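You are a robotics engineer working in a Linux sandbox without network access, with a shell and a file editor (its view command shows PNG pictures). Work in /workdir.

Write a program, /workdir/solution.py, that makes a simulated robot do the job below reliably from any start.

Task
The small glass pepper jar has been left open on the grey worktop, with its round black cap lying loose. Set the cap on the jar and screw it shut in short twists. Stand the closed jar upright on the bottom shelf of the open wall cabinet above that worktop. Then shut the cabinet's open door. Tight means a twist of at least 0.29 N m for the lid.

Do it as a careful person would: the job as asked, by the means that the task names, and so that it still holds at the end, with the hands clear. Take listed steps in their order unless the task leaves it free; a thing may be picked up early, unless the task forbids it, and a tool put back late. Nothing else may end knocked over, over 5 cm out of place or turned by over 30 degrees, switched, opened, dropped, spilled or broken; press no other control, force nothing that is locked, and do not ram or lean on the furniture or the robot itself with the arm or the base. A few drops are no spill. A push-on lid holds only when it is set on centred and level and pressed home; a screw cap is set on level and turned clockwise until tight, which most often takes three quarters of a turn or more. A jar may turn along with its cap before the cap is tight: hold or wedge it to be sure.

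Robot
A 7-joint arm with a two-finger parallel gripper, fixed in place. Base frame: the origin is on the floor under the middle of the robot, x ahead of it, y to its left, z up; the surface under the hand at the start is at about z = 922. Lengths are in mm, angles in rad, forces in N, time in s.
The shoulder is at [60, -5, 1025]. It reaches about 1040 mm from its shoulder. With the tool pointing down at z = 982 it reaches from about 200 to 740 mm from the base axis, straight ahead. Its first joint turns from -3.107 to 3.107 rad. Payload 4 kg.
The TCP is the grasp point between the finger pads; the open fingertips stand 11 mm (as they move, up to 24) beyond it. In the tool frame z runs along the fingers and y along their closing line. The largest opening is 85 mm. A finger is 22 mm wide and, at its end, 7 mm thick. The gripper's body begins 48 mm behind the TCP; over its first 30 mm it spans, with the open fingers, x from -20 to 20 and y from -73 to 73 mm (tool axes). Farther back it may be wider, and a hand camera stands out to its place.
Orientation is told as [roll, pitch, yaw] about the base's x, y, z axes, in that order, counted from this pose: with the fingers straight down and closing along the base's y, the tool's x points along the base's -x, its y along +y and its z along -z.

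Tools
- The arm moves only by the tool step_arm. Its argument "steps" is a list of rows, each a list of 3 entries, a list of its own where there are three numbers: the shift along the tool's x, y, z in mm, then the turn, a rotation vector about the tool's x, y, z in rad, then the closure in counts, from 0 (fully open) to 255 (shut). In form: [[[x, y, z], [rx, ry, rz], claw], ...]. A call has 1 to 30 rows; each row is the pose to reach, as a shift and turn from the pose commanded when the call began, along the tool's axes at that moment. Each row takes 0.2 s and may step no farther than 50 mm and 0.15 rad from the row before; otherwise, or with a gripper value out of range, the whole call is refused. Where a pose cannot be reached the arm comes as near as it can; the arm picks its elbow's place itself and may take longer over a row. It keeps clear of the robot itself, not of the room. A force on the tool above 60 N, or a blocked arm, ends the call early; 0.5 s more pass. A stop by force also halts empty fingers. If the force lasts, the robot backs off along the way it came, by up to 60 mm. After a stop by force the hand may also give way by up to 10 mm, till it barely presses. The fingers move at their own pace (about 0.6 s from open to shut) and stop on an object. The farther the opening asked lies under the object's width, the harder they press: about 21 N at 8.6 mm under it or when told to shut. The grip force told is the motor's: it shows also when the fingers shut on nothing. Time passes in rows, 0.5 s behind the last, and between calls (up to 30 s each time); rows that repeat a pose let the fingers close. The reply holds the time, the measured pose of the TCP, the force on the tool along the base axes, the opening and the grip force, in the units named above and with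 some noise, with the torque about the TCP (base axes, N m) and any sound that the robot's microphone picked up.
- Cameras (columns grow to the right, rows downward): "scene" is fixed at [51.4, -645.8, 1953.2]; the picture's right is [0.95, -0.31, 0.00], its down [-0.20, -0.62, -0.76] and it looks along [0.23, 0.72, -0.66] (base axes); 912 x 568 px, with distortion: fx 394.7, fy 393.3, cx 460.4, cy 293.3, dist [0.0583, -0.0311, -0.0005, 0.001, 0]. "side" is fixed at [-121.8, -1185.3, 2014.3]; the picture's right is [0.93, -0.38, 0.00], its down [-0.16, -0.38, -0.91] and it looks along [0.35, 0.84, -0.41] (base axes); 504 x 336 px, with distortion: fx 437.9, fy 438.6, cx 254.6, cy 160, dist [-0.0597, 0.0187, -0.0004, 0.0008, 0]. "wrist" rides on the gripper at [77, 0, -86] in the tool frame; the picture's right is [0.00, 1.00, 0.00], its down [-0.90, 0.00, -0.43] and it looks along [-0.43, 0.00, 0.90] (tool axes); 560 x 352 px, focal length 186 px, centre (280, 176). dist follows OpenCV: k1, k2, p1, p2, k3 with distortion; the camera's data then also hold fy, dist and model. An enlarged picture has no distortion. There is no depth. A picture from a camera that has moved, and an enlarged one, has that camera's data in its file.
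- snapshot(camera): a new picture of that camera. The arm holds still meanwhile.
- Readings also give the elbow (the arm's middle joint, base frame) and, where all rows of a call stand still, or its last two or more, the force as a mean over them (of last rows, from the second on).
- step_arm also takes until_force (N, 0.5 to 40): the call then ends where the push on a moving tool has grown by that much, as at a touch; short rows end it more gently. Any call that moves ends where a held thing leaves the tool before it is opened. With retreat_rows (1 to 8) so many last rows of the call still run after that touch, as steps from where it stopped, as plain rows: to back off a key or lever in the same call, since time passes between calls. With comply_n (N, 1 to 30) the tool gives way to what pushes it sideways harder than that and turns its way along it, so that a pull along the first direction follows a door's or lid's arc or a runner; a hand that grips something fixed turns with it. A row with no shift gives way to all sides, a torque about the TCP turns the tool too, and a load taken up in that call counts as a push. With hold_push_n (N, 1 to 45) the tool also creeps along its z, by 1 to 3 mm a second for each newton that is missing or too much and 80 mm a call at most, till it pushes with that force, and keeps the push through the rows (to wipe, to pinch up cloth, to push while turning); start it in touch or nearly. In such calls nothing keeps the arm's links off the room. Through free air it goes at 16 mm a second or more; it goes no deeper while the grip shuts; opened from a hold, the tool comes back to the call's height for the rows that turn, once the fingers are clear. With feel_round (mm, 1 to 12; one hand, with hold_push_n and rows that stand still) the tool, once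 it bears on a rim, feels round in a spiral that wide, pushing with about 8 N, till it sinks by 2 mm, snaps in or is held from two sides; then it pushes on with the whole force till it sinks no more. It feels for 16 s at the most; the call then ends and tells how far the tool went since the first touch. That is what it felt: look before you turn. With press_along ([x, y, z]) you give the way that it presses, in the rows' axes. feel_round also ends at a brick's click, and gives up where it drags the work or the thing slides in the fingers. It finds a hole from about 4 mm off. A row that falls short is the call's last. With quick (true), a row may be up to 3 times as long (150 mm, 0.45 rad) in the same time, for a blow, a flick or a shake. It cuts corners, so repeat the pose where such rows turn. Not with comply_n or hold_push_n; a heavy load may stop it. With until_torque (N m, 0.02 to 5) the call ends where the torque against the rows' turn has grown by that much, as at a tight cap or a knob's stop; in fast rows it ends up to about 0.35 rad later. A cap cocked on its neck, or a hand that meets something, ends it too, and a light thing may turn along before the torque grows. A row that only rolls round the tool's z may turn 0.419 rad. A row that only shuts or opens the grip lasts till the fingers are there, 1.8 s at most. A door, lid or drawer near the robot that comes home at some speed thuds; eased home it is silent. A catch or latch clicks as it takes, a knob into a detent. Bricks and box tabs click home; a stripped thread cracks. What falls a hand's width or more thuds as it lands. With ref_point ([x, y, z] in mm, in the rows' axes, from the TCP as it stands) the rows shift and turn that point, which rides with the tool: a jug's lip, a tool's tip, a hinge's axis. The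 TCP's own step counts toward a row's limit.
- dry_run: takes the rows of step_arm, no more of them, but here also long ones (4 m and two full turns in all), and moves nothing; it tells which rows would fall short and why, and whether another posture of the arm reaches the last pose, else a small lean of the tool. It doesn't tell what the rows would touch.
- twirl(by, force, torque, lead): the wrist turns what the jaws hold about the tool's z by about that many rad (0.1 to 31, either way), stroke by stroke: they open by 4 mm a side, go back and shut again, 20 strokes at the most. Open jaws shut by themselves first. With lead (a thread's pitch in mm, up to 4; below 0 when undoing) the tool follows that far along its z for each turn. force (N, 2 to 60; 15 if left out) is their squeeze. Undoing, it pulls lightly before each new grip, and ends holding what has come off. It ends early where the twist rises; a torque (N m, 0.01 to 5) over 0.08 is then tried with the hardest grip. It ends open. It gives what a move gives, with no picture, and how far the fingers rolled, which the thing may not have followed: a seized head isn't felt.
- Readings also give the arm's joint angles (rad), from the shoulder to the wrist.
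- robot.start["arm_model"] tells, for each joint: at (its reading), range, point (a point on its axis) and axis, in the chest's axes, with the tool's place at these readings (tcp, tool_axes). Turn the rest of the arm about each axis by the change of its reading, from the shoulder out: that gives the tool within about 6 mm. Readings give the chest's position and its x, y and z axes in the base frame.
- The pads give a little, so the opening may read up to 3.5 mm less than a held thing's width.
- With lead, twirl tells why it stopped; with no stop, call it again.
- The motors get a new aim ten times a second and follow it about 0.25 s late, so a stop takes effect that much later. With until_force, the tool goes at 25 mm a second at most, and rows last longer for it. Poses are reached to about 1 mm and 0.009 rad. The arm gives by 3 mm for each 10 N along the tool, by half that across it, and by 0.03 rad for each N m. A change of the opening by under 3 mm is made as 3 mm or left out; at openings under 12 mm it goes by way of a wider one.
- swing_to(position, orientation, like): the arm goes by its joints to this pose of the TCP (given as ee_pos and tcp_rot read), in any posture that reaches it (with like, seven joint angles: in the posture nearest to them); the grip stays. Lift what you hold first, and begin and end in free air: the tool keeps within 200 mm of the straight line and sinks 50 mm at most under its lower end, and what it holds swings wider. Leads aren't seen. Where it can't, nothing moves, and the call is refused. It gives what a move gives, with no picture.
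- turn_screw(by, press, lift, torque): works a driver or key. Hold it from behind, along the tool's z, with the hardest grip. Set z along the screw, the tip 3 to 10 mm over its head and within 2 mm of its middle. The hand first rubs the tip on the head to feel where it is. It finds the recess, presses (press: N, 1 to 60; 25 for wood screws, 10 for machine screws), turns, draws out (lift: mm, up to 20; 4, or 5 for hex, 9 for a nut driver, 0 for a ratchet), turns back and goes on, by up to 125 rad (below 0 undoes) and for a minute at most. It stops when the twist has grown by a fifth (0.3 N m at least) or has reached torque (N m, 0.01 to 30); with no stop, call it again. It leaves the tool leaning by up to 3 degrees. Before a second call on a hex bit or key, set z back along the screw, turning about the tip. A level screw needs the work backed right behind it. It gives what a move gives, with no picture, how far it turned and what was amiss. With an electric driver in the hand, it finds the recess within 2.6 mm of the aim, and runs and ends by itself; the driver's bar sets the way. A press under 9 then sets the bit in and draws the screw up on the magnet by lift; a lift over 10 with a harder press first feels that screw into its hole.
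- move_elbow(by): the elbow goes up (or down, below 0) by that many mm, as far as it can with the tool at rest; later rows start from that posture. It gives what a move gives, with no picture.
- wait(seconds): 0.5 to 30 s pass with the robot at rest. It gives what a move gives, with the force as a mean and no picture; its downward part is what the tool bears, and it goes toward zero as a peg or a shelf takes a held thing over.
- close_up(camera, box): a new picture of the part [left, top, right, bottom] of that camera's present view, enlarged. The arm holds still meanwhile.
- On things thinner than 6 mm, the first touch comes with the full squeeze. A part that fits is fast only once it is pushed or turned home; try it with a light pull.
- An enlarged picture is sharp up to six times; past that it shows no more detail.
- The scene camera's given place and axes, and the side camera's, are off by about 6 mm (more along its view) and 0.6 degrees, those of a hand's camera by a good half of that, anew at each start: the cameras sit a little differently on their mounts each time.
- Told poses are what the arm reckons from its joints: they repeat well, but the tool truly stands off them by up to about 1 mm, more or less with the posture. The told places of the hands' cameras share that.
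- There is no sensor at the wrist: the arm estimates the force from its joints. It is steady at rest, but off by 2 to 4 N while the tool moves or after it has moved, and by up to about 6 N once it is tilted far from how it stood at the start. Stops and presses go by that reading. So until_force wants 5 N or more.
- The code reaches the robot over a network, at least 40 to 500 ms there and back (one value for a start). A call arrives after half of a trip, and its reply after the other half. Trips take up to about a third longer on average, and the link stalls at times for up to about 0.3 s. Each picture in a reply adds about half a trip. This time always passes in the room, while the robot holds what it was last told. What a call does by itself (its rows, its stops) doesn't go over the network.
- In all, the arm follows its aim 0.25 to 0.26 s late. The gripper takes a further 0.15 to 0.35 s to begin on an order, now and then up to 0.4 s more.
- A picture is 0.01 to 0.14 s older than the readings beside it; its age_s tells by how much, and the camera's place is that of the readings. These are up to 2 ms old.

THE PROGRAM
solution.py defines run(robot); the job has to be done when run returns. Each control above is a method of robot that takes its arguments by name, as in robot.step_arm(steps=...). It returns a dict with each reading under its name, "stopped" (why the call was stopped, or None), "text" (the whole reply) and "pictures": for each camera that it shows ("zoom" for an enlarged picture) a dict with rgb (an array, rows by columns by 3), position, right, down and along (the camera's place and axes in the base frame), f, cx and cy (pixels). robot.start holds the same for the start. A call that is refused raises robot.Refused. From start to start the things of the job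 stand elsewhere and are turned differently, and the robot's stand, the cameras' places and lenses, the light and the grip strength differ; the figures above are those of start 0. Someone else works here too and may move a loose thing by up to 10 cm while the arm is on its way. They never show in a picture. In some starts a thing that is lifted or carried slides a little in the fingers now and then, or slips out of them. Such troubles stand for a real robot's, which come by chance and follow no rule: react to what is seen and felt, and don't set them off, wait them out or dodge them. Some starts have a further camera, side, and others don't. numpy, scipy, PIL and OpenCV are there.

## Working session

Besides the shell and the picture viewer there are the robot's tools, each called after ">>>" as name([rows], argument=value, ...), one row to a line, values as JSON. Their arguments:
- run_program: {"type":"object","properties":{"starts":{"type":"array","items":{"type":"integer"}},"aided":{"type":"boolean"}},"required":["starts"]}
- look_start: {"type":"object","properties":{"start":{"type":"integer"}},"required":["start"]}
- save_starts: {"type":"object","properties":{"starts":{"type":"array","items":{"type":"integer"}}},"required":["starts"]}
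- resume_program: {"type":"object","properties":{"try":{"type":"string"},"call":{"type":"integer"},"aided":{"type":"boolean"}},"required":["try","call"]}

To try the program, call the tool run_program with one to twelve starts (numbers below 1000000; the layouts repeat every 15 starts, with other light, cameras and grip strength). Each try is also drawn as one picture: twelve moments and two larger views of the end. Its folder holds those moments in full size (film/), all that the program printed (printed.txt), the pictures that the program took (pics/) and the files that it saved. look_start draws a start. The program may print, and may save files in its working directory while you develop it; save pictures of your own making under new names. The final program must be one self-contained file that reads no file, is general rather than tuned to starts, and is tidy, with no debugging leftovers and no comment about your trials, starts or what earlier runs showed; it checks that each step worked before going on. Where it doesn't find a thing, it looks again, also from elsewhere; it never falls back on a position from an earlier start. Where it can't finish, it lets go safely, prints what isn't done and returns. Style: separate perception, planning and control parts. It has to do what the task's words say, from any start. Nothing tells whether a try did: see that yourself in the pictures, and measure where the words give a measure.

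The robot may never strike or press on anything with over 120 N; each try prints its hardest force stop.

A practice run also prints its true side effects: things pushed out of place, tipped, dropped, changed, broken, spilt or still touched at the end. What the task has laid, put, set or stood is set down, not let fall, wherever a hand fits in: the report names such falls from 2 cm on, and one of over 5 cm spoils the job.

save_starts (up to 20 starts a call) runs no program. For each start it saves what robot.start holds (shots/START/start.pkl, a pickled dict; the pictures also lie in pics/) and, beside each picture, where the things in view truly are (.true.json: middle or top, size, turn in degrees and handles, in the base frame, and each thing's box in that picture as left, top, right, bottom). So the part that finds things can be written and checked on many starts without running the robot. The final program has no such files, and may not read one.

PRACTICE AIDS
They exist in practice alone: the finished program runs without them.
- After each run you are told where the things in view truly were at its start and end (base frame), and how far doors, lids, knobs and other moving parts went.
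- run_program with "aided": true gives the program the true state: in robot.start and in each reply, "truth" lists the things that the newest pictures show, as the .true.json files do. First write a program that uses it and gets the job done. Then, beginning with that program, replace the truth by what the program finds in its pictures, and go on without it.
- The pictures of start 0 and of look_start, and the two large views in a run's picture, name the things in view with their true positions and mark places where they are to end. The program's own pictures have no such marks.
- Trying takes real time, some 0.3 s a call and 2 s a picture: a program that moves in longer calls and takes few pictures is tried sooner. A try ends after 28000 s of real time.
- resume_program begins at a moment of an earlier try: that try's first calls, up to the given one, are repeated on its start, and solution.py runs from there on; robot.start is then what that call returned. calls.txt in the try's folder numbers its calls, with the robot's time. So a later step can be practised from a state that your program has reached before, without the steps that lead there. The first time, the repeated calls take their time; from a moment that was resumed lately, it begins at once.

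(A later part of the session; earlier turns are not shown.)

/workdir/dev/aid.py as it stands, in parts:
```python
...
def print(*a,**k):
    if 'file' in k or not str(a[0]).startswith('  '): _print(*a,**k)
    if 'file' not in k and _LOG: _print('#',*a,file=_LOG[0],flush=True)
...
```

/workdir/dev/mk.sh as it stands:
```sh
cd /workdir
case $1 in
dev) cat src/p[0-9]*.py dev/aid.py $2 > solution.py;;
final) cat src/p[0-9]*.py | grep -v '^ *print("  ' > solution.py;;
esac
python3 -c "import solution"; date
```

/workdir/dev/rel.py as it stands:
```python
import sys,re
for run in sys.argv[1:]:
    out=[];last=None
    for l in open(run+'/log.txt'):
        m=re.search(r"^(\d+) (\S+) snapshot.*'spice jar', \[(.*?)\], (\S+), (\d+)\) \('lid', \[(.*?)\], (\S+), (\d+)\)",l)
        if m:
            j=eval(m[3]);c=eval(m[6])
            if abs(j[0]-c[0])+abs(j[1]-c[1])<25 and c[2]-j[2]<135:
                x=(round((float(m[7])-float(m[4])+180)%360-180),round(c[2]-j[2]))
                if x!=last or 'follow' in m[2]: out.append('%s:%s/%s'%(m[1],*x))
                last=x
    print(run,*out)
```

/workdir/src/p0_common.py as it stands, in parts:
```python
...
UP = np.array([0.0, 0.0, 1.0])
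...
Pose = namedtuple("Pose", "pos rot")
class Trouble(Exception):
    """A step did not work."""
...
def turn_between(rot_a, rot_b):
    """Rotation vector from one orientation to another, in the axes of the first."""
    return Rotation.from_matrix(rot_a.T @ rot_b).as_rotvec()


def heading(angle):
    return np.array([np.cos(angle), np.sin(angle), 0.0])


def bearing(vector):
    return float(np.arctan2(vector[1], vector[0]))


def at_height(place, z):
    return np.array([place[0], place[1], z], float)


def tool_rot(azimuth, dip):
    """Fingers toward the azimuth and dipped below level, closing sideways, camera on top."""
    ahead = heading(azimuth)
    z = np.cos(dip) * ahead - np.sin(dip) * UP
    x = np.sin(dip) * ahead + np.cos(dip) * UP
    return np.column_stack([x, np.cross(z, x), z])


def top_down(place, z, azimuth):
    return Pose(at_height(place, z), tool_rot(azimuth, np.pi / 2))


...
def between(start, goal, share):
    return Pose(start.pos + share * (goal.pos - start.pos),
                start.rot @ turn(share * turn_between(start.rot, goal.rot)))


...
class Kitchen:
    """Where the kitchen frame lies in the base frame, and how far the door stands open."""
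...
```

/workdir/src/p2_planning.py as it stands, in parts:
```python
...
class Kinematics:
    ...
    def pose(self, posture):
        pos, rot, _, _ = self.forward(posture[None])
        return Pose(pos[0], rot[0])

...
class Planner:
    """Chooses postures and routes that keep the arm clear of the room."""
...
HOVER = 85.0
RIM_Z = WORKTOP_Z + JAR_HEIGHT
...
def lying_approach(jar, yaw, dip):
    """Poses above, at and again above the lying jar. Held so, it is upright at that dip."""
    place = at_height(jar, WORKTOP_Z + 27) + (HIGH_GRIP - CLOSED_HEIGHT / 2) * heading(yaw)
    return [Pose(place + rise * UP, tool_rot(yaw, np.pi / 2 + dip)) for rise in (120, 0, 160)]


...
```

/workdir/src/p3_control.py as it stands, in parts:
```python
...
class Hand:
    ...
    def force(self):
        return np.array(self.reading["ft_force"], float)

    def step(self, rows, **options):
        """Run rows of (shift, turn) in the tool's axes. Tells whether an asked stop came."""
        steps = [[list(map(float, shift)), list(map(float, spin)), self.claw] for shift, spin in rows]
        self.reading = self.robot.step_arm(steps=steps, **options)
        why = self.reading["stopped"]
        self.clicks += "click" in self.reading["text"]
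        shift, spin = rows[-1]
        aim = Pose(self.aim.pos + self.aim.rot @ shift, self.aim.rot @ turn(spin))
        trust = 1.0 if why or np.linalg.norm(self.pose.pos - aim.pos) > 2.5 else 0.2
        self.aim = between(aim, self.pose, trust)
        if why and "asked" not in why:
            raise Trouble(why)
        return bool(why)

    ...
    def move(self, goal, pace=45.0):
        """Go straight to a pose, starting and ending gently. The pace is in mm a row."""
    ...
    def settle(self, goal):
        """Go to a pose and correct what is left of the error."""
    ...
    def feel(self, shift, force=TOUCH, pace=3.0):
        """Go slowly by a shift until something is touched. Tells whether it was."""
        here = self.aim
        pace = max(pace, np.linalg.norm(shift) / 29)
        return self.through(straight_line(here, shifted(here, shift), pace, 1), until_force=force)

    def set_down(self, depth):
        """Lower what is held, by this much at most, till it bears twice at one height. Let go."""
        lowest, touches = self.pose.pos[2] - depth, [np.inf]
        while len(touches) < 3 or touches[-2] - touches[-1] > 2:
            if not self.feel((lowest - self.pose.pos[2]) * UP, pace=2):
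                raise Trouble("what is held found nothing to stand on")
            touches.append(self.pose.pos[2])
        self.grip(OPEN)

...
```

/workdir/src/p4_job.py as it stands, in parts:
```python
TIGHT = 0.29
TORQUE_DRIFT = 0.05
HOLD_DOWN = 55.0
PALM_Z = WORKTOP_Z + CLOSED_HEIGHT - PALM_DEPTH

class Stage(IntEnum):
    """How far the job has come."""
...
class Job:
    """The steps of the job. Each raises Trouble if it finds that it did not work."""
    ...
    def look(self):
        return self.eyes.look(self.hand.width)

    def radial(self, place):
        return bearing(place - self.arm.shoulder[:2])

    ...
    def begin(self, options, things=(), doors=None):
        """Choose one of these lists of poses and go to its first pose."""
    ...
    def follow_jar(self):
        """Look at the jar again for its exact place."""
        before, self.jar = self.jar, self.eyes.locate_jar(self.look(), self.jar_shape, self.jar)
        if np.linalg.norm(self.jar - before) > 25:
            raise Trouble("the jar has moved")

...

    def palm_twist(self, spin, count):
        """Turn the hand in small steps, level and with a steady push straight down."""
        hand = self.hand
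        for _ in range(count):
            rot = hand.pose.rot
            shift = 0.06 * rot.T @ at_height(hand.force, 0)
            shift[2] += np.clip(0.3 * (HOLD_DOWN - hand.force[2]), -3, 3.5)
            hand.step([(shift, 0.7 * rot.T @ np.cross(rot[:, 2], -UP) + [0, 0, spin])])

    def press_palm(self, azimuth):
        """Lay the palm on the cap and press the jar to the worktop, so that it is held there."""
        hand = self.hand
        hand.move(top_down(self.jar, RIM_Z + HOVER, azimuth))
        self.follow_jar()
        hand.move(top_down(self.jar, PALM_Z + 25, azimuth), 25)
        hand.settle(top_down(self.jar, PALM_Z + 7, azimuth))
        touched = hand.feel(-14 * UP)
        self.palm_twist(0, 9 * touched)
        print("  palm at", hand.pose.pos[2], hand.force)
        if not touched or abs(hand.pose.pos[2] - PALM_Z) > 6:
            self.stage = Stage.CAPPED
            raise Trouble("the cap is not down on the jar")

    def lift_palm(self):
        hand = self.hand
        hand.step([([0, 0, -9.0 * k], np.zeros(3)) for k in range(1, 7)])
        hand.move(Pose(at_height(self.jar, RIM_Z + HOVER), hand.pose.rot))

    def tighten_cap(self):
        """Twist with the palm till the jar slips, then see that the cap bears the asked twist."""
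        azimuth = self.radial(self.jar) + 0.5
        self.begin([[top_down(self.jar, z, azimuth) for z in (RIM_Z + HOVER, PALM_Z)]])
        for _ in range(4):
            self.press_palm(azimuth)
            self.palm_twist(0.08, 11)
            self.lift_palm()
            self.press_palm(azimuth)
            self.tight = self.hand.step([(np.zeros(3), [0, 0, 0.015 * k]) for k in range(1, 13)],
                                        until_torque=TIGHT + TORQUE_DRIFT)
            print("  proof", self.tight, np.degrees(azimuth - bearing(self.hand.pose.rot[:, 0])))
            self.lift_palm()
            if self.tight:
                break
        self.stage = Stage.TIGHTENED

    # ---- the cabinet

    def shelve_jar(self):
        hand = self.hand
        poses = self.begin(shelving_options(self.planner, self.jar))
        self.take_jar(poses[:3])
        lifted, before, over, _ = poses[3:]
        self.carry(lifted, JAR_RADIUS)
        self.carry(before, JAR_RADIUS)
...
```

```bash
cd /workdir && python3 - <<'E'
import re
p='src/p3_control.py'; s=open(p).read()
s=s.replace('''    def step(self, rows, **options):
        """Run rows of (shift, turn) in the tool's axes. Tells whether an asked stop came."""
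        steps = [[list(map(float, shift)), list(map(float, spin)), self.claw] for shift, spin in rows]
''','''    def step(self, rows, pressing=False, **options):
        """Run rows of (shift, turn) in the tool's axes. Tells whether an asked stop came.

        The aim is the pose commanded. It is near the measured one, unless the tool is pressing.
        """
        steps = [[*np.array(row, float).tolist(), self.claw] for row in rows]
''')
s=s.replace('''        trust = 1.0 if why or np.linalg.norm(self.pose.pos - aim.pos) > 2.5 else 0.2
        self.aim = between(aim, self.pose, trust)
''','''        if why or (not pressing and np.linalg.norm(self.pose.pos - aim.pos) > 2.5):
            aim = self.pose
        self.aim = aim if pressing else between(aim, self.pose, 0.2)
''')
s=s.replace('''    def set_down(self, depth):''','''    def bear_down(self, push, spin=0.0):
        """One small step toward a level tool that pushes straight down with this force."""
        rot = self.pose.rot
        shift = 0.09 * rot.T @ at_height(self.force, 0)
        shift[2] += np.clip(0.4 * (push - self.force[2]), -3, 4.5)
        self.step([(shift, 0.7 * rot.T @ np.cross(rot[:, 2], -UP) + [0, 0, spin])], pressing=True)

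    def ease_off(self):
        """Take the push off, and all that the arm has given by, while the tool stays put."""
        self.move(self.pose, 6)

    def set_down(self, depth):''')
open(p,'w').write(s)
p='src/p4_job.py'; s=open(p).read()
a=s.index('    def palm_twist('); b=s.index('    # ---- the cabinet')
s=s[:a]+'''    def press_palm(self, azimuth):
        """Lay the palm on the cap and press the jar to the worktop, so that it is held there."""
        hand = self.hand
        hand.move(top_down(self.jar, RIM_Z + HOVER, azimuth))
        self.follow_jar()
        hand.move(top_down(self.jar, PALM_Z + 25, azimuth), 25)
        hand.settle(top_down(self.jar, PALM_Z + 7, azimuth))
        touched = hand.feel(-14 * UP)
        for _ in range(14):
            if touched and hand.force[2] < HOLD_DOWN - 1.5:
                hand.bear_down(HOLD_DOWN)
        print("  palm at", hand.pose.pos[2], hand.force)
        if not touched or abs(hand.pose.pos[2] - PALM_Z) > 6:
            self.lift_palm()
            self.stage = Stage.CAPPED
            raise Trouble("the cap is not down on the jar")

    def lift_palm(self):
        hand = self.hand
        hand.ease_off()
        print("  eased", hand.pose.pos, hand.force, np.degrees(np.cross(hand.pose.rot[:, 2], -UP)))
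        hand.move(Pose(at_height(hand.pose.pos, RIM_Z + HOVER), hand.pose.rot), 30)

    def tighten_cap(self):
        """Twist with the palm till the jar slips, then see that the cap bears the asked twist."""
        hand, azimuth = self.hand, self.radial(self.jar) + 0.5
        self.begin([[top_down(self.jar, z, azimuth) for z in (RIM_Z + HOVER, PALM_Z)]])
        for _ in range(4):
            self.press_palm(azimuth)
            for _ in range(11):
                hand.bear_down(HOLD_DOWN, spin=0.08)
            self.lift_palm()
            self.press_palm(azimuth)
            twist = [(np.zeros(3), [0, 0, 0.015 * k]) for k in range(1, 13)]
            self.tight = hand.step(twist, pressing=True, until_torque=TIGHT + TORQUE_DRIFT)
            print("  proof", self.tight, np.degrees(azimuth - bearing(hand.pose.rot[:, 0])))
            self.lift_palm()
            if self.tight:
                break
        self.stage = Stage.TIGHTENED

'''+s[b:]
open(p,'w').write(s)
p='src/p2_planning.py'; s=open(p).read()
s=s.replace('''    return [Pose(place + rise * UP, tool_rot(yaw, np.pi / 2 + dip)) for rise in (120, 0, 160)]
''','''    up_and_nearer = UP - 0.5 * heading(bearing(jar))
    return [Pose(place + rise * up_and_nearer, tool_rot(yaw, np.pi / 2 + dip))
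            for rise in (120, 0, 160)]
''')
open(p,'w').write(s)
E
cat > dev/y3.py <<'E'
def _run(robot):
    job=Job(robot); h=job.hand
    job.kitchen=job.eyes.kitchen=Kitchen(725.46,247.41,0.0); job.planner=Planner(job.arm,job.kitchen)
    job.eyes.mount=np.r_[-1.77,-4.65,1.42,np.radians([-0.47,0.28,0.15])]; job.eyes.calibrated=True
    for k in range(12): h.step([([0,0,-3.5],np.zeros(3))])
    h.move(Pose(at_height(h.pose.pos, RIM_Z + HOVER), h.pose.rot), 30)
    job.jar=np.array([581.,42]); job.stage=Stage.SCREWED
    for k in range(2): job.tighten_cap()
    job.look()
E
bash dev/mk.sh dev dev/y3.py
```

```text
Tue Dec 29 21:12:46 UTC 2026
```

>>> resume_program(try="runs/034_start300", call=148, aided=true)

```text
start 300: the program ran to its end; ended at 492 s after 206 calls; force stops 0; side effects: none; picture: runs/040_start300/film.png
truly, at the start (base frame, mm): spice jar middle [615.0, -54.0, 972.0], turned -155.0 degrees; near wall cabinet left door middle [448.0, 237.0, 1748.0], turned to 90.0 degrees (shut 0.0, open 100.0); lid middle [550.0, -100.0, 931.0], turned 0.0 degrees; near base cabinet drawer middle [612.0, -48.0, 772.0], slid to 0.0 (shut 0.0, open 360.0)
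truly, at the end (base frame, mm): spice jar middle [594.0, 51.0, 972.0], turned -175.0 degrees; near wall cabinet left door middle [448.0, 237.0, 1748.0], turned to 90.0 degrees (shut 0.0, open 100.0); lid middle [594.0, 51.0, 1017.0], turned 119.0 degrees; near base cabinet drawer middle [612.0, -48.0, 772.0], slid to 0.0 (shut 0.0, open 360.0)
truly, parts that move: near wall cabinet left door turns from 0 (shut) to 100 (open) degrees: 90 at the start, 90 to 90 on the way, 90 at the end; near base cabinet drawer slides from 0 (shut) to 360 (open) mm: 0 at the start, 0 to 0 on the way, 0 at the end; range oven dial turns from 0 (shut) to 260 (open) degrees: 0 at the start, 0 to 0 on the way, 0 at the end
```

```bash
cd /workdir && grep '^#' runs/040_start300/log.txt | grep -v spot; python3 dev/rel.py runs/040_start300; sed -n '18,72p' runs/040_start300/log.txt | grep -v '^#' | sed 's/ w 8.*//' | cut -c1-150
```

```text
#   jar [581.3   41.85 922.  ] 0.88
#   palm at 976.6 [-6.1 -2.2 54.2]
#   eased [583.8  42.1 977.7] [-1.4  0.1  3.8] [-0.11  0.03  0.  ]
#   jar [584.04  42.27 922.  ] 0.9
#   palm at 976.5 [-5.7 -1.  54. ]
#   proof False 9.735424427310132
#   eased [586.4  44.7 977.5] [-0.9  0.4  3. ] [ 0.01  0.26 -0.  ]
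#   jar [585.32  44.73 922.  ] 0.87
#   palm at 976.5 [-5.5  0.  53.6]
#   eased [588.8  45.7 977.7] [-0.3  0.7  2.2] [-0.13  0.16  0.  ]
#   jar [588.48  45.91 922.  ] 0.82
#   palm at 977.0 [-4.6  0.  53.7]
#   proof False 9.735424427310136
#   eased [591.3  47.8 978. ] [-0.4  0.2  2.7] [ 0.01  0.26 -0.  ]
#   jar [588.82  48.65 922.  ] 0.8
#   palm at 976.7 [-7.1 -0.8 54.2]
#   eased [590.5  49.8 977.4] [0.6 0.8 4. ] [ 0.14 -0.34  0.  ]
#   jar [590.96  49.78 922.  ] 0.87
#   palm at 976.7 [-6.  -2.1 54.5]
#   proof True 0.6826912642431294
#   eased [593.3  50.3 977.5] [-1.4 -1.2  5.5] [-0.07  0.43  0.  ]
#   jar [591.32  50.21 922.  ] 0.87
#   palm at 976.5 [-5.9 -0.5 54. ]
#   eased [593.3  50.2 977.4] [0.4 0.1 3.2] [ 0.11 -0.03  0.  ]
#   jar [593.43  50.86 922.  ] 0.9
#   palm at 976.6 [-6.5 -1.8 53.5]
#   proof True 2.9186322483936817
#   eased [595.7  51.7 977.5] [-0.8  0.8  4.5] [ 0.06  0.24 -0.  ]
runs/040_start300 16:-66/45 45:-66/45 64:-66/45 93:-66/45 111:-66/45 139:-66/45 159:-66/45 188:-66/45
17 follow_jar/locate_jar/look_closer close_up wrist ('spice jar', [581.0, 42.0, 972.0], 42.0, 0) ('lid', [581.0, 42.0, 1017.0], -24.0, 0) 90.0
18 tighten_cap/press_palm/move t 260.1 p [581.6, 41.5, 1001.7] F [0.4, 0.2, 1.5] M [-0.28, 0.06, -0.17]
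19 press_palm/settle/move t 261.1 p [581.9, 41.7, 983.5] F [0.0, 0.1, -0.5] M [-0.18, 0.0, -0.05]
20 tighten_cap/press_palm/feel t 262.7 p [581.3, 41.8, 977.5] F [1.0, 0.6, 1.6] M [-0.24, 0.25, -0.01]
21 tighten_cap/press_palm/bear_down t 263.7 p [581.9, 42.3, 977.2] F [-1.4, 0.1, 8.8] M [-0.1, 0.18, 0.1]
22 tighten_cap/press_palm/bear_down t 264.7 p [581.7, 42.2, 977.0] F [-1.7, 0.2, 14.5] M [-0.15, 0.19, 0.08]
23 tighten_cap/press_palm/bear_down t 265.7 p [581.9, 42.4, 976.9] F [-3.5, -0.1, 21.2] M [-0.25, 0.07, -0.02]
24 tighten_cap/press_palm/bear_down t 266.9 p [582.0, 42.1, 976.8] F [-4.3, -1.8, 27.4] M [-0.05, -0.02, -0.03]
25 tighten_cap/press_palm/bear_down t 267.9 p [582.2, 42.1, 976.7] F [-6.0, -1.9, 33.4] M [-0.06, -0.12, 0.1]
26 tighten_cap/press_palm/bear_down t 268.9 p [582.4, 42.3, 976.7] F [-6.5, -1.1, 40.0] M [-0.2, -0.21, -0.01]
27 tighten_cap/press_palm/bear_down t 269.9 p [582.4, 42.3, 976.7] F [-6.8, -0.9, 46.8] M [0.15, -0.15, -0.01]
28 tighten_cap/press_palm/bear_down t 270.9 p [582.3, 42.3, 976.6] F [-7.7, -2.8, 51.9] M [0.27, -0.32, -0.12]
29 tighten_cap/press_palm/bear_down t 271.9 p [582.2, 42.2, 976.6] F [-5.8, -2.1, 52.4] M [0.22, -0.27, -0.16]
30 tighten_cap/press_palm/bear_down t 272.9 p [582.3, 42.2, 976.6] F [-6.1, -2.2, 54.2] M [0.22, -0.24, -0.16]
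31 _run/tighten_cap/bear_down t 273.9 p [582.4, 42.8, 976.6] F [-3.2, 0.0, 52.7] M [-0.24, -0.16, -0.01]
32 _run/tighten_cap/bear_down t 274.8 p [582.5, 43.0, 976.5] F [-1.4, 0.4, 53.7] M [-0.35, -0.3, 0.18]
33 _run/tighten_cap/bear_down t 275.9 p [582.9, 43.2, 976.5] F [-2.3, 1.1, 55.9] M [-0.21, -0.31, 0.26]
34 _run/tighten_cap/bear_down t 276.8 p [583.3, 43.0, 976.6] F [-0.2, 0.9, 52.3] M [-0.19, -0.25, 0.33]
35 _run/tighten_cap/bear_down t 277.8 p [583.6, 43.0, 976.6] F [1.1, 1.0, 54.5] M [-0.27, 0.06, 0.27]
36 _run/tighten_cap/bear_down t 278.8 p [583.6, 43.0, 976.6] F [-2.0, 0.5, 56.9] M [-0.16, -0.26, 0.21]
37 _run/tighten_cap/bear_down t 279.8 p [583.6, 42.3, 976.5] F [-0.8, 0.1, 55.7] M [-0.37, 0.01, 0.18]
38 _run/tighten_cap/bear_down t 280.8 p [583.8, 42.4, 976.5] F [2.0, 0.3, 55.6] M [-0.48, 0.24, 0.29]
39 _run/tighten_cap/bear_down t 281.8 p [583.8, 42.1, 976.5] F [0.6, -0.3, 54.9] M [-0.31, -0.15, 0.44]
40 _run/tighten_cap/bear_down t 282.9 p [583.7, 42.1, 976.5] F [1.9, -0.5, 56.0] M [-0.28, 0.16, 0.4]
41 _run/tighten_cap/bear_down t 283.9 p [583.7, 42.1, 976.5] F [0.6, -0.3, 54.8] M [-0.24, 0.15, 0.19]
42 lift_palm/ease_off/move t 286.7 p [583.8, 42.1, 977.7] F [-1.4, 0.1, 3.8] M [-0.22, -0.27, 0.02]
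43 tighten_cap/lift_palm/move t 288.9 p [583.0, 42.2, 1106.3] F [-0.5, 1.0, -0.6] M [-0.51, -0.24, 0.03]
44 tighten_cap/press_palm/move t 291.7 p [581.2, 42.1, 1107.0] F [0.5, 0.3, 0.1] M [-0.41, 0.09, -0.14]
45 follow_jar/look/look snapshot wrist ('spice jar', [584.0, 42.0, 972.0], -7.0, 0) ('lid', [584.0, 42.0, 1017.0], -73.0, 0) 90.0
46 follow_jar/locate_jar/look_closer close_up wrist ('spice jar', [584.0, 42.0, 972.0], -7.0, 0) ('lid', [584.0, 42.0, 1017.0], -73.0, 0) 90.0
47 tighten_cap/press_palm/move t 294.9 p [584.2, 42.6, 1001.8] F [-0.4, 0.7, 1.2] M [-0.32, -0.16, -0.1]
48 press_palm/settle/move t 295.9 p [584.6, 42.6, 984.3] F [0.1, 1.3, -0.4] M [-0.56, -0.01, -0.13]
49 tighten_cap/press_palm/feel t 297.8 p [584.1, 42.7, 977.5] F [-0.1, 0.7, 0.7] M [-0.43, 0.06, 0.04]
50 tighten_cap/press_palm/bear_down t 298.7 p [584.6, 42.8, 977.3] F [-1.8, 0.5, 7.9] M [-0.44, -0.09, -0.04]
51 tighten_cap/press_palm/bear_down t 299.8 p [585.4, 42.6, 977.2] F [-1.9, 0.7, 13.2] M [-0.19, -0.2, 0.01]
52 tighten_cap/press_palm/bear_down t 300.7 p [585.6, 42.9, 977.1] F [-2.4, 0.3, 18.6] M [-0.37, -0.29, -0.02]
53 tighten_cap/press_palm/bear_down t 301.7 p [585.9, 42.8, 977.0] F [-3.8, 0.1, 26.7] M [-0.24, -0.39, 0.01]
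54 tighten_cap/press_palm/bear_down t 302.7 p [586.1, 42.9, 977.0] F [-4.2, 0.3, 32.3] M [-0.23, -0.55, -0.12]
55 tighten_cap/press_palm/bear_down t 303.7 p [586.1, 42.9, 976.8] F [-4.7, -0.5, 40.3] M [-0.21, -0.43, 0.0]
56 tighten_cap/press_palm/bear_down t 304.8 p [586.6, 43.8, 976.9] F [-5.4, 0.4, 45.8] M [-0.32, -0.28, 0.0]
57 tighten_cap/press_palm/bear_down t 305.7 p [586.6, 44.0, 976.8] F [-6.1, 0.4, 52.3] M [-0.31, -0.45, -0.21]
58 tighten_cap/press_palm/bear_down t 306.7 p [586.5, 44.0, 976.8] F [-5.4, -0.4, 53.4] M [-0.18, -0.44, -0.15]
59 tighten_cap/press_palm/bear_down t 307.8 p [585.7, 43.2, 976.5] F [-5.7, -1.0, 54.0] M [-0.14, -0.29, 0.02]
60 _run/tighten_cap t 311.7 p [586.0, 45.2, 976.6] F [-3.7, 2.3, 52.7] M [-0.19, -0.34, 0.19]
61 lift_palm/ease_off/move t 314.5 p [586.4, 44.7, 977.5] F [-0.9, 0.4, 3.0] M [-0.17, -0.11, -0.02]
62 tighten_cap/lift_palm/move t 316.7 p [586.1, 43.8, 1106.2] F [1.0, -0.6, -1.6] M [-0.08, -0.12, -0.05]
63 tighten_cap/press_palm/move t 317.9 p [583.6, 42.0, 1107.2] F [1.2, 0.2, 1.0] M [-0.28, 0.08, 0.09]
```

```bash
cd /workdir && ls runs | tail -22; cat dev/y1.py; for r in runs/031* runs/032* runs/033*; do echo $r; head -c 2500 $r/printed.txt; done
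```

```text
030_start106
030_start107
030_start109
030_start110
030_start111
030_start112
030_start113
030_start114
032_start106
033_start107
034_start300
034_start310
034_start311
034_start312
034_start313
034_start314
035_start300
036_start300
037_start300
038_start300
039_start300
040_start300
def _run(robot):
    h=Hand(robot); Z=np.zeros(3); az=bearing(h.pose.rot[:,0])+0.9
    def tr():
        robot.snapshot(camera='wrist'); j=robot.truth['spice jar']; l=robot.truth['lid']; return np.array(j['centre'][:2]),j['yaw'],(l['yaw']-j['yaw']+180)%360-180,j['tilt']
    def tw(push,d,n):
        T=[]
        for i in range(n):
            up=h.pose.rot.T@np.cross(h.pose.rot[:,2],-UP)
            side=h.pose.rot.T@at_height(h.force,0)*0.06*(push>0)
            h.step([(side+[0,0,np.clip((push-h.force[2])*0.3,-3,3.5)*(push>0)],0.7*up+[0,0,d])]); T.append(h.reading['moment'][2])
        return np.array(T)
    def stop(T,n=30,d=0.015):
        a0=bearing(h.pose.rot[:,0])
        st=h.step([(Z,[0,0,d*k]) for k in range(1,n+1)],until_torque=T)
        return st,round(np.degrees(a0-bearing(h.pose.rot[:,0])),1),h.force
    j=tr()[0]; print(tr())
    for T in (0.04,0.07,0.1,0.14):
        h.settle(top_down(j,988,az)); tw(0,0.05,2); print('air',T,stop(T))
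    for T in (0.1,0.15,0.2,0.24,0.28,0.31,0.34,0.38,0.43):
        h.settle(top_down(j,984,az)); tw(0,0.05,2); h.feel(-14*UP); tw(55,0,10)
        m0=tw(55,0,6).mean(); r=stop(T); m=[]
        for _ in range(8): h.step([(Z,Z)]); m.append(h.reading['moment'][2])
        h.step([([0,0,-9.0*k],Z) for k in range(1,4)]); t=tr(); j=t[0]
        print('load',T,r,'m0 %.2f'%m0,np.array(m),'d %.2f'%(np.mean(m)-m0),t)
runs/031*
runs/032_start106
(array([ 535., -284.]), -145.0, -98.0, 0)
air 0.04 (True, np.float64(6.9), array([ 0.4, -1.7, -2.2]))
air 0.07 (True, np.float64(9.3), array([ 0.1, -1.7, -0.9]))
air 0.1 (False, np.float64(25.8), array([ 1.5, -1.7, -0.7]))
air 0.14 (False, np.float64(26.0), array([ 1.2, -1. , -1.8]))
load 0.1 (True, np.float64(0.9), array([-1.5, -1.8,  2.9])) m0 -0.15 [-0.06 -0.05 -0.07 -0.07 -0.06 -0.08 -0.06 -0.07] d 0.09 (array([ 536., -285.]), -145.0, -99.0, 0)
load 0.15 (True, np.float64(1.4), array([-0.6,  0.9,  1.1])) m0 -0.08 [-0.09 -0.09 -0.11 -0.11 -0.12 -0.11 -0.11 -0.11] d -0.03 (array([ 536., -285.]), -145.0, -101.0, 0)
load 0.2 (True, np.float64(4.5), array([ 0.9, -0.2,  0.9])) m0 -0.05 [-0.14 -0.14 -0.15 -0.13 -0.14 -0.14 -0.15 -0.14] d -0.09 (array([ 537., -286.]), -146.0, -105.0, 0)
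load 0.24 (True, np.float64(1.1), array([-1.3, -0.8,  1.9])) m0 -0.18 [-0.16 -0.18 -0.17 -0.17 -0.18 -0.18 -0.17 -0.18] d 0.01 (array([ 538., -286.]), -146.0, -107.0, 0)
load 0.28 (True, np.float64(3.3), array([-2.2,  0.2,  2.5])) m0 -0.08 [-0.04 -0.05 -0.05 -0.07 -0.06 -0.06 -0.06 -0.06] d 0.03 (array([ 539., -287.]), -148.0, -108.0, 0)
load 0.31 (True, np.float64(1.4), array([-0.5, -1.1,  2.9])) m0 -0.15 [-0.02 -0.02 -0.02 -0.02 -0.02 -0.02 -0.02 -0.02] d 0.13 (array([ 539., -287.]), -149.0, -109.0, 0)
load 0.34 (True, np.float64(1.6), array([-0.4, -2.5,  2.5])) m0 -0.14 [-0.11 -0.12 -0.11 -0.11 -0.11 -0.12 -0.13 -0.12] d 0.02 (array([ 540., -287.]), -151.0, -109.0, 0)
load 0.38 (True, np.float64(3.3), array([-1. , -0.3,  1.7])) m0 -0.19 [-0.07 -0.09 -0.09 -0.09 -0.08 -0.09 -0.09 -0.09] d 0.10 (array([ 541., -288.]), -153.0, -110.0, 0)
load 0.43 (False, np.float64(25.3), array([ 3.3, -1. , 53.4])) m0 -0.01 [ 0.16  0.07  0.04  0.01 -0.01 -0.02 -0.02 -0.03] d 0.04 (array([ 545., -289.]), -177.0, -111.0, 0)
runs/033_start107
([532.0, -250.0, 972.0], 0)
([532.0, -250.0, 972.0], 0)
([532.0, -250.0, 972.0], 0)head: cannot open 'runs/031*/printed.txt' for reading: No such file or directory
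```

```bash
cd /workdir && cat > dev/y3.py <<'E'
def _run(robot):
    global HOLD_DOWN
    job=Job(robot); h=job.hand
    job.kitchen=job.eyes.kitchen=Kitchen(725.46,247.41,0.0); job.planner=Planner(job.arm,job.kitchen)
    job.eyes.mount=np.r_[-1.77,-4.65,1.42,np.radians([-0.47,0.28,0.15])]; job.eyes.calibrated=True
    for k in range(12): h.step([([0,0,-3.5],np.zeros(3))])
    h.move(Pose(at_height(h.pose.pos, RIM_Z + HOVER), h.pose.rot), 30)
    job.jar=np.array([581.,42]); job.stage=Stage.SCREWED
    az=job.radial(job.jar)+0.7
    for HOLD_DOWN in (55,30,57):
        job.press_palm(az)
        for k in range(5): h.bear_down(HOLD_DOWN,0.08)
        for spin in (0.08,0.08,0.2,0.2,0.4):
            h.bear_down(HOLD_DOWN,spin); t0=h.reading['clock']; M=[h.reading['moment'][2]]; T=[0]; F=h.force
            e=[turn_between(h.pose.rot,h.aim.rot)[2]]
            for w in (0.5,0.5,0.5,1,2,4):
                h.reading=robot.wait(seconds=w); M.append(h.reading['moment'][2]); T.append(h.reading['clock']-t0); e.append(turn_between(h.pose.rot,h.aim.rot)[2])
            print(HOLD_DOWN,spin,F,'M',np.array(M)-M[-1],M[-1],'e',np.round(1000*np.array(e)))
        job.lift_palm()
    print(np.array(T))
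E
bash dev/mk.sh dev dev/y3.py
```

```text
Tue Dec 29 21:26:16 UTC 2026
```

>>> resume_program(try="runs/034_start300", call=148, aided=true)

```text
start 300: the program ran to its end; ended at 531 s after 173 calls; force stops 1, the hardest at 60 N; side effects: spice jar/cap is still touched; picture: runs/041_start300/film.png
truly, at the start (base frame, mm): spice jar middle [615.0, -54.0, 972.0], turned -155.0 degrees; near wall cabinet left door middle [448.0, 237.0, 1748.0], turned to 90.0 degrees (shut 0.0, open 100.0); lid middle [550.0, -100.0, 931.0], turned 0.0 degrees; near base cabinet drawer middle [612.0, -48.0, 772.0], slid to 0.0 (shut 0.0, open 360.0)
truly, at the end (base frame, mm): spice jar middle [589.0, 42.0, 972.0], turned -173.0 degrees; near wall cabinet left door middle [448.0, 237.0, 1748.0], turned to 90.0 degrees (shut 0.0, open 100.0); lid middle [590.0, 43.0, 1017.0], turned 119.0 degrees; near base cabinet drawer middle [612.0, -48.0, 772.0], slid to 0.0 (shut 0.0, open 360.0); range oven dial middle [350.0, 343.0, 852.0], turned to 0.0 degrees (shut 0.0, open 260.0)
truly, parts that move: near wall cabinet left door turns from 0 (shut) to 100 (open) degrees: 90 at the start, 90 to 90 on the way, 90 at the end; near base cabinet drawer slides from 0 (shut) to 360 (open) mm: 0 at the start, 0 to 0 on the way, 0 at the end; range oven dial turns from 0 (shut) to 260 (open) degrees: 0 at the start, 0 to 0 on the way, 0 at the end
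55 0.08 [-1.7  0.6 55.4] M [0.28 0.15 0.09 0.04 0.03 0.01 0.  ] -0.21 e [15. 12.  8.  7.  7.  5.  5.]
55 0.08 [ 0.8  0.3 53.6] M [ 0.27  0.15  0.08  0.03  0.02 -0.01  0.  ] -0.05 e [11.  8.  6.  4.  4.  3.  3.]
55 0.2 [ 0.7  0.3 55.2] M [0.3  0.16 0.1  0.06 0.04 0.03 0.  ] 0.0 e [13.  9.  7.  6.  4.  4.  4.]
55 0.2 [-1.6 -0.2 56.6] M [0.28 0.16 0.1  0.06 0.03 0.02 0.  ] -0.07 e [10.  7.  5.  3.  2.  2.  2.]
55 0.4 [ 2.1  0.  56.1] M [0.28 0.14 0.09 0.04 0.04 0.03 0.  ] -0.12 e [16. 12. 10.  9.  9.  7.  7.]
30 0.08 [-0.3  0.1 30.1] M [0.15 0.11 0.06 0.03 0.01 0.01 0.  ] -0.01 e [14.  9.  7.  7.  7.  7.  5.]
30 0.08 [-0.5 -0.3 29.6] M [0.11 0.07 0.04 0.02 0.01 0.01 0.  ] -0.06 e [15. 14. 12. 12. 12. 10. 10.]
30 0.2 [ 1.7  0.2 30.5] M [0.17 0.09 0.06 0.04 0.03 0.03 0.  ] -0.14 e [11.  9.  9.  8.  8.  8.  8.]
30 0.2 [ 1.4  1.6 31.8] M [ 0.14  0.06  0.03  0.02  0.01 -0.01  0.  ] -0.09 e [11.  9.  7.  7.  7.  7.  6.]
30 0.4 [ 0.1  1.4 29.8] M [ 0.12  0.05  0.02  0.   -0.01 -0.01  0.  ] 0.21 e [11.  9.  8.  8.  8.  6.  6.]
57 0.08 [ 0.4  1.2 55.6] M [0.35 0.2  0.1  0.05 0.04 0.   0.  ] -0.18 e [18. 13.  9.  7.  7.  6.  6.]
57 0.08 [-1.1  0.2 55.6] M [0.3  0.16 0.09 0.05 0.02 0.   0.  ] -0.22 e [14. 11.  7.  5.  5.  5.  3.]
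57 0.2 [ 2.   1.6 58.9] M [0.26 0.13 0.07 0.05 0.03 0.01 0.  ] -0.1 e [11. 10.  7.  7.  5.  5.  5.]
57 0.2 [-0.4 -1.4 58.6] M [0.36 0.18 0.1  0.05 0.03 0.02 0.  ] -0.07 e [13.  9.  7.  6.  4.  4.  4.]
n run
    try: _run(Spy(robot))
         ~~~~^^^^^^^^^^^^
  File "solution.py", line 1607, in _run
    h.bear_down(HOLD_DOWN,spin); t0=h.reading['clock']; M=[h.reading['moment'][2]]; T=[0]; F=h.force
    ~~~~~~~~~~~^^^^^^^^^^^^^^^^
  File "solution.py", line 1113, in bear_down
    self.step([(shift, 0.7 * rot.T @ np.cross(rot[:, 2], -UP) + [0, 0, spin])], pressing=True)
    ~~~~~~~~~^^^^^^^^^^^^^^^^^^^^^^^^^^^^^^^^^^^^^^^^^^^^^^^^^^^^^^^^^^^^^^^^^^^^^^^^^^^^^^^^^
  File "solution.py", line 1075, in step
    raise Trouble(why)
<run_path>.Trouble: stopped in row 1: the force on the tool passed its limit at 60 N (the readings are from after the stop); the commanded pose is now the measured one
```

```bash
cd /workdir && python3 - <<'E'
p='src/p3_control.py'; s=open(p).read()
s=s.replace('''np.clip(0.4 * (push - self.force[2]), -3, 4.5)''','''np.clip(0.3 * (push - self.force[2]), -3, 4.5)''')
s=s.replace('''    def ease_off(self):''','''    def fading_twist(self):
        """A lower bound of the twist about the vertical that the last step has ended with.

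        The moment's reading has an offset. At rest the twist creeps away, and the offset stays.
        """
        before = self.reading["moment"][2]
        self.reading = self.robot.wait(seconds=5)
        return before - self.reading["moment"][2]

    def ease_off(self):''')
open(p,'w').write(s)
p='src/p4_job.py'; s=open(p).read()
s=s.replace('''TORQUE_DRIFT = 0.05
HOLD_DOWN = 55.0
''','''HOLD_DOWN = 56.5
''')
s=s.replace('''        for _ in range(14):
            if touched and hand.force[2] < HOLD_DOWN - 1.5:
''','''        for _ in range(14):
            if touched and hand.force[2] < HOLD_DOWN - 6:
''')
a=s.index('    def tighten_cap('); b=s.index('    # ---- the cabinet')
s=s[:a]+'''    def tighten_cap(self):
        """Short twists with the palm, till the cap has twice been felt to bear the asked twist."""
        hand, azimuth, borne = self.hand, self.radial(self.jar) + 0.5, 0
        self.begin([[top_down(self.jar, z, azimuth) for z in (RIM_Z + HOVER, PALM_Z)]])
        for _ in range(4):
            self.press_palm(azimuth)
            for count in range(14):
                hand.bear_down(HOLD_DOWN, spin=0.08)
                if count >= 5:
                    twist = hand.fading_twist()
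                    print("  twist", round(twist, 2), hand.force)
                    borne += twist > TIGHT
                if borne == 2:
                    break
            self.lift_palm()
            self.tight = borne == 2
            if self.tight:
                break
        self.stage = Stage.TIGHTENED

'''+s[b:]
open(p,'w').write(s)
E
cat > dev/y3.py <<'E'
def _run(robot):
    job=Job(robot); h=job.hand
    job.kitchen=job.eyes.kitchen=Kitchen(725.46,247.41,0.0); job.planner=Planner(job.arm,job.kitchen)
    job.eyes.mount=np.r_[-1.77,-4.65,1.42,np.radians([-0.47,0.28,0.15])]; job.eyes.calibrated=True
    for k in range(12): h.step([([0,0,-3.5],np.zeros(3))])
    h.move(Pose(at_height(h.pose.pos, RIM_Z + HOVER), h.pose.rot), 30)
    job.jar=np.array([581.,42]); job.stage=Stage.SCREWED
    for k in range(3): job.tighten_cap()
    job.look()
E
bash dev/mk.sh dev dev/y3.py
```

```text
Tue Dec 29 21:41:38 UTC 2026
```

>>> resume_program(try="runs/034_start300", call=148, aided=true)

```text
start 300: the program ran to its end; ended at 606 s after 187 calls; force stops 0; side effects: none; picture: runs/042_start300/film.png
truly, at the start (base frame, mm): spice jar middle [615.0, -54.0, 972.0], turned -155.0 degrees; near wall cabinet left door middle [448.0, 237.0, 1748.0], turned to 90.0 degrees (shut 0.0, open 100.0); lid middle [550.0, -100.0, 931.0], turned 0.0 degrees; near base cabinet drawer middle [612.0, -48.0, 772.0], slid to 0.0 (shut 0.0, open 360.0)
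truly, at the end (base frame, mm): spice jar middle [595.0, 47.0, 972.0], turned 157.0 degrees; near wall cabinet left door middle [448.0, 237.0, 1748.0], turned to 90.0 degrees (shut 0.0, open 100.0); lid middle [595.0, 47.0, 1017.0], turned 91.0 degrees; near base cabinet drawer middle [612.0, -48.0, 772.0], slid to 0.0 (shut 0.0, open 360.0)
truly, parts that move: near wall cabinet left door turns from 0 (shut) to 100 (open) degrees: 90 at the start, 90 to 90 on the way, 90 at the end; near base cabinet drawer slides from 0 (shut) to 360 (open) mm: 0 at the start, 0 to 0 on the way, 0 at the end; range oven dial turns from 0 (shut) to 260 (open) degrees: 0 at the start, 0 to 0 on the way, 0 at the end
```

```bash
cd /workdir && r=$(ls -d runs/* | tail -1); grep '^#' $r/log.txt | grep -v spot; python3 dev/rel.py $r; grep -A1 -m3 'wait' $r/log.txt | cut -c1-330
```

```text
#   jar [581.5   41.94 922.  ] 0.86
#   palm at 976.4 [-8.2 -1.1 50.9]
#   twist 0.33 [ 1.1  2.5 56.9]
#   twist 0.26 [-0.4  0.7 55.9]
#   twist 0.33 [-0.9  1.3 57.4]
#   eased [585.4  43.  977.5] [ 0.3 -0.4  2.6] [-0.  0.  0.]
#   jar [585.41  43.89 922.  ] 0.9
#   palm at 976.6 [-5.7  0.1 52.4]
#   twist 0.31 [ 0.   1.4 56.9]
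#   twist 0.23 [ 0.3  1.8 56.4]
#   twist 0.26 [ 0.6  0.8 56.3]
#   twist 0.24 [-0.9  0.9 56.4]
#   twist 0.23 [-0.2  1.2 55.9]
#   twist 0.26 [ 0.9  1.6 56.2]
#   twist 0.22 [ 0.3  2.1 55.6]
#   twist 0.28 [ 1.   0.4 55.8]
#   twist 0.23 [-0.3 -0.8 57.3]
#   eased [588.6  44.4 977.5] [0.6 0.1 1.6] [ 0.26 -0.02  0.  ]
#   jar [588.63  45.12 922.  ] 0.82
#   palm at 976.7 [-6.7  0.7 53.6]
#   twist 0.27 [ 0.5  0.  56.8]
#   twist 0.28 [ 1.   0.9 56. ]
#   twist 0.29 [-1.1  0.8 55.7]
#   twist 0.23 [ 0.   1.1 57. ]
#   twist 0.25 [ 1.1 -0.5 56.3]
#   twist 0.27 [ 0.4  1.6 56.6]
#   twist 0.3 [-1.1  1.1 56.7]
#   eased [590.8  46.1 977.5] [0.6 1.2 2.6] [ 0.06 -0.15  0.  ]
#   jar [590.65  46.41 922.  ] 0.83
#   palm at 976.6 [-6.4 -1.1 51.4]
#   twist 0.18 [ 0.1  0.1 55.3]
#   twist 0.3 [-1.2 -0.1 56.6]
#   twist 0.0 [-1.1 -0.8 55.4]
#   twist 0.22 [-1.1  0.1 55.8]
#   twist 0.22 [-0.4  0.8 55.4]
#   twist 0.24 [ 1.   0.3 56.6]
#   twist 0.23 [-2.2  0.9 57.3]
#   twist 0.25 [ 0.7  2.1 55.6]
#   twist 0.27 [-1.4  0.4 57.7]
#   eased [593.1  46.4 977.4] [ 0.1 -0.1  3.4] [ 0.04 -0.16  0.  ]
#   jar [592.78  46.51 922.  ] 0.85
#   palm at 976.6 [-4.7 -0.4 52.3]
#   twist 0.28 [-0.5 -0.7 56. ]
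#   twist 0.24 [ 0.4 -1.2 56.7]
#   twist 0.36 [-1.9 -1.  56.6]
#   eased [594.9  45.9 977.4] [-0.7  1.4  2.6] [ 0.2  -0.53  0.  ]
runs/042_start300 16:-66/45 44:-66/45 84:-67/45 121:-66/45 160:-66/45
```

```bash
cd /workdir && grep -B1 -m4 'fading' runs/042_start300/log.txt | cut -c1-300;  grep -m8 -E '^[0-9]+ _run ' runs/041_start300/log.txt | cut -c1-250; grep -E '^(3[0-9]|4[0-9]) ' runs/041_start300/log.txt | cut -c1-130; grep -B3 -A2 'twist 0.0 ' runs/042_start300/log.txt | cut -c1-250
```

```text
34 _run/tighten_cap/bear_down t 277.0 p [584.9, 43.2, 976.7] F [1.1, 1.9, 57.1] M [-0.2, 0.15, 0.17] w 84.8 0.1 q [ 0.12  0.57  0.07  1.3  -0.04  1.27  0.07]  
35 _run/tighten_cap/fading_twist t 282.8 p [584.9, 43.1, 976.6] F [1.1, 2.5, 56.9] M [-0.23, 0.16, -0.16] w 84.8 0.0 q [ 0.12  0.57  0.08  1.3  -0.04  1.27  0.06]  mean force: [1.09, 2.35, 56.97]
--
36 _run/tighten_cap/bear_down t 283.8 p [585.2, 43.1, 976.7] F [-0.2, 0.5, 55.7] M [-0.31, 0.12, 0.16] w 84.8 0.1 q [ 0.13  0.57  0.09  1.31 -0.06  1.27 -0.01]  
37 _run/tighten_cap/fading_twist t 289.6 p [585.2, 43.1, 976.6] F [-0.4, 0.7, 55.9] M [-0.32, 0.09, -0.1] w 84.8 0.1 q [ 0.13  0.57  0.1   1.31 -0.06  1.27 -0.01]  mean force: [-0.31, 0.64, 55.94]
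--
38 _run/tighten_cap/bear_down t 290.7 p [585.3, 42.9, 976.7] F [-0.6, 0.9, 57.2] M [-0.36, -0.09, 0.24] w 84.8 0.1 q [ 0.14  0.57  0.12  1.31 -0.07  1.27 -0.08]  
39 _run/tighten_cap/fading_twist t 296.5 p [585.2, 42.8, 976.6] F [-0.9, 1.3, 57.4] M [-0.38, -0.13, -0.09] w 84.8 0.0 q [ 0.15  0.57  0.12  1.3  -0.07  1.27 -0.09]  mean force: [-0.87, 1.24, 57.32]
--
63 _run/tighten_cap/bear_down t 326.3 p [588.7, 45.0, 976.6] F [0.2, 1.2, 56.8] M [-0.24, -0.06, 0.18] w 84.8 0.1 q [ 0.13  0.58  0.09  1.29 -0.05  1.28  0.07]  
64 _run/tighten_cap/fading_twist t 332.1 p [588.7, 44.9, 976.5] F [0.0, 1.4, 56.9] M [-0.26, -0.07, -0.13] w 84.8 0.1 q [ 0.14  0.58  0.09  1.29 -0.05  1.28  0.07]  mean force: [-0.04, 1.37, 56.99]
30 _run/bear_down t 272.8 p [582.7, 42.9, 976.6] F [-2.8, 0.7, 53.4] M [-0.42, -0.22, 0.07] w 84.8 0.0 q [ 0.04  0.57 -0.07  1.31 
31 _run/bear_down t 273.8 p [582.9, 43.3, 976.8] F [-0.8, 0.6, 54.9] M [-0.21, 0.09, -0.01] w 84.8 0.1 q [ 0.05  0.57 -0.04  1.31 
32 _run/bear_down t 274.8 p [583.0, 43.5, 976.8] F [-2.6, -0.4, 54.3] M [-0.18, -0.29, 0.18] w 84.8 0.0 q [ 0.07  0.57 -0.03  1.3 
33 _run/bear_down t 275.8 p [583.4, 43.6, 976.8] F [-0.2, 0.6, 54.1] M [-0.29, -0.22, 0.24] w 84.8 0.0 q [ 0.08  0.57 -0.01  1.31 
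34 _run/bear_down t 276.8 p [583.9, 43.4, 976.7] F [0.3, 1.1, 53.3] M [-0.25, -0.04, 0.29] w 84.8 0.0 q [ 0.09  0.57  0.01  1.31 -
35 _run/bear_down t 277.8 p [584.0, 43.2, 976.7] F [-1.7, 0.6, 55.4] M [-0.17, -0.1, 0.07] w 84.8 0.2 q [ 0.1   0.57  0.03  1.3  -
36 _run_module_as_main/_run_code/_run t 279.1 p [584.0, 43.2, 976.7] F [-1.5, 0.6, 55.0] M [-0.16, -0.09, -0.06] w 84.8 0.1 q [ 0.
37 _run_module_as_main/_run_code/_run t 280.4 p [584.1, 43.2, 976.7] F [-1.4, 0.8, 55.0] M [-0.18, -0.08, -0.12] w 84.8 0.0 q [ 0.
38 _run_module_as_main/_run_code/_run t 281.6 p [584.1, 43.2, 976.7] F [-1.4, 0.8, 54.9] M [-0.19, -0.08, -0.17] w 84.8 0.1 q [ 0.
39 _run_module_as_main/_run_code/_run t 283.4 p [584.1, 43.2, 976.6] F [-1.4, 0.7, 54.8] M [-0.18, -0.08, -0.18] w 84.8 0.0 q [ 0.
40 _run_module_as_main/_run_code/_run t 286.2 p [584.1, 43.2, 976.6] F [-1.4, 0.7, 55.0] M [-0.18, -0.08, -0.2] w 84.8 0.1 q [ 0.1
41 _run_module_as_main/_run_code/_run t 291.0 p [584.1, 43.2, 976.6] F [-1.3, 0.6, 54.8] M [-0.17, -0.08, -0.21] w 84.8 0.2 q [ 0.
42 _run/bear_down t 292.0 p [584.3, 43.2, 976.7] F [0.8, 0.3, 53.6] M [-0.19, -0.05, 0.22] w 84.8 0.0 q [ 0.11  0.57  0.05  1.31 -
43 _run_module_as_main/_run_code/_run t 293.3 p [584.2, 43.2, 976.7] F [0.5, 0.4, 53.9] M [-0.18, -0.07, 0.1] w 84.8 0.1 q [ 0.11 
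44 _run_module_as_main/_run_code/_run t 294.6 p [584.2, 43.2, 976.7] F [0.5, 0.4, 53.9] M [-0.18, -0.06, 0.03] w 84.8 0.1 q [ 0.11
45 _run_module_as_main/_run_code/_run t 295.9 p [584.2, 43.2, 976.6] F [0.5, 0.5, 53.9] M [-0.18, -0.06, -0.02] w 84.8 0.0 q [ 0.1
46 _run_module_as_main/_run_code/_run t 297.6 p [584.2, 43.1, 976.6] F [0.5, 0.5, 53.8] M [-0.18, -0.07, -0.03] w 84.8 0.1 q [ 0.1
47 _run_module_as_main/_run_code/_run t 300.4 p [584.2, 43.1, 976.6] F [0.5, 0.5, 53.8] M [-0.17, -0.08, -0.06] w 84.8 0.0 q [ 0.1
48 _run_module_as_main/_run_code/_run t 305.2 p [584.2, 43.1, 976.6] F [0.4, 0.6, 53.8] M [-0.19, -0.07, -0.05] w 84.8 0.2 q [ 0.1
49 _run/bear_down t 306.2 p [584.3, 43.2, 976.7] F [0.7, 0.3, 55.2] M [-0.22, 0.06, 0.3] w 84.8 0.0 q [ 0.14  0.57  0.1   1.31 -0.
#   twist 0.3 [-1.2 -0.1 56.6]
143 _run/tighten_cap/bear_down t 505.3 p [593.1, 45.9, 976.7] F [-1.6, -0.4, 56.2] M [-0.32, 0.29, 0.09] w 84.8 0.1 q [ 0.13  0.59  0.09  1.26 -0.05  1.29 -0.09]  
144 _run/tighten_cap/fading_twist t 511.1 p [593.5, 45.9, 976.7] F [-1.1, -0.8, 55.4] M [-0.22, 0.08, 0.09] w 84.8 0.1 q [ 0.13  0.59  0.09  1.27 -0.05  1.28 -0.1 ]  mean force: [-1.22, -0.36, 55.82]
#   twist 0.0 [-1.1 -0.8 55.4]
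145 _run/tighten_cap/bear_down t 512.1 p [593.3, 46.0, 976.8] F [-1.7, -0.1, 56.0] M [-0.51, 0.07, 0.1] w 84.8 0.0 q [ 0.14  0.59  0.1   1.27 -0.06  1.28 -0.16]  
146 _run/tighten_cap/fading_twist t 517.9 p [593.4, 46.0, 976.7] F [-1.1, 0.1, 55.8] M [-0.5, 0.13, -0.12] w 84.8 0.1 q [ 0.14  0.59  0.11  1.27 -0.06  1.28 -0.17]  mean force: [-1.26, 0.1, 55.88]
```

```bash
cd /workdir && python3 - <<'E'
p='src/p4_job.py'; s=open(p).read()
s=s.replace('HOLD_DOWN = 56.5','HOLD_DOWN = 57.0')
a=s.index('    def tighten_cap('); b=s.index('    # ---- the cabinet')
s=s[:a]+'''    def tighten_cap(self):
        """Short twists with the palm, till the cap is felt to bear the asked twist."""
        hand, azimuth = self.hand, self.radial(self.jar) + 0.5
        self.begin([[top_down(self.jar, z, azimuth) for z in (RIM_Z + HOVER, PALM_Z)]])
        for _ in range(1):
            self.press_palm(azimuth)
            twists = []
            for count in range(14):
                hand.bear_down(HOLD_DOWN, spin=0.08)
                if count >= 5:
                    twists.append(hand.fading_twist())
            print("  twist", np.median(twists).round(3), np.array(twists), hand.force)
            self.lift_palm()
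            self.tight = 1.14 * np.median(twists) >= TIGHT
            if self.tight:
                break
        self.stage = Stage.TIGHTENED

'''+s[b:]
open(p,'w').write(s)
E
bash dev/mk.sh dev
```

```text
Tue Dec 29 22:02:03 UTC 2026
```

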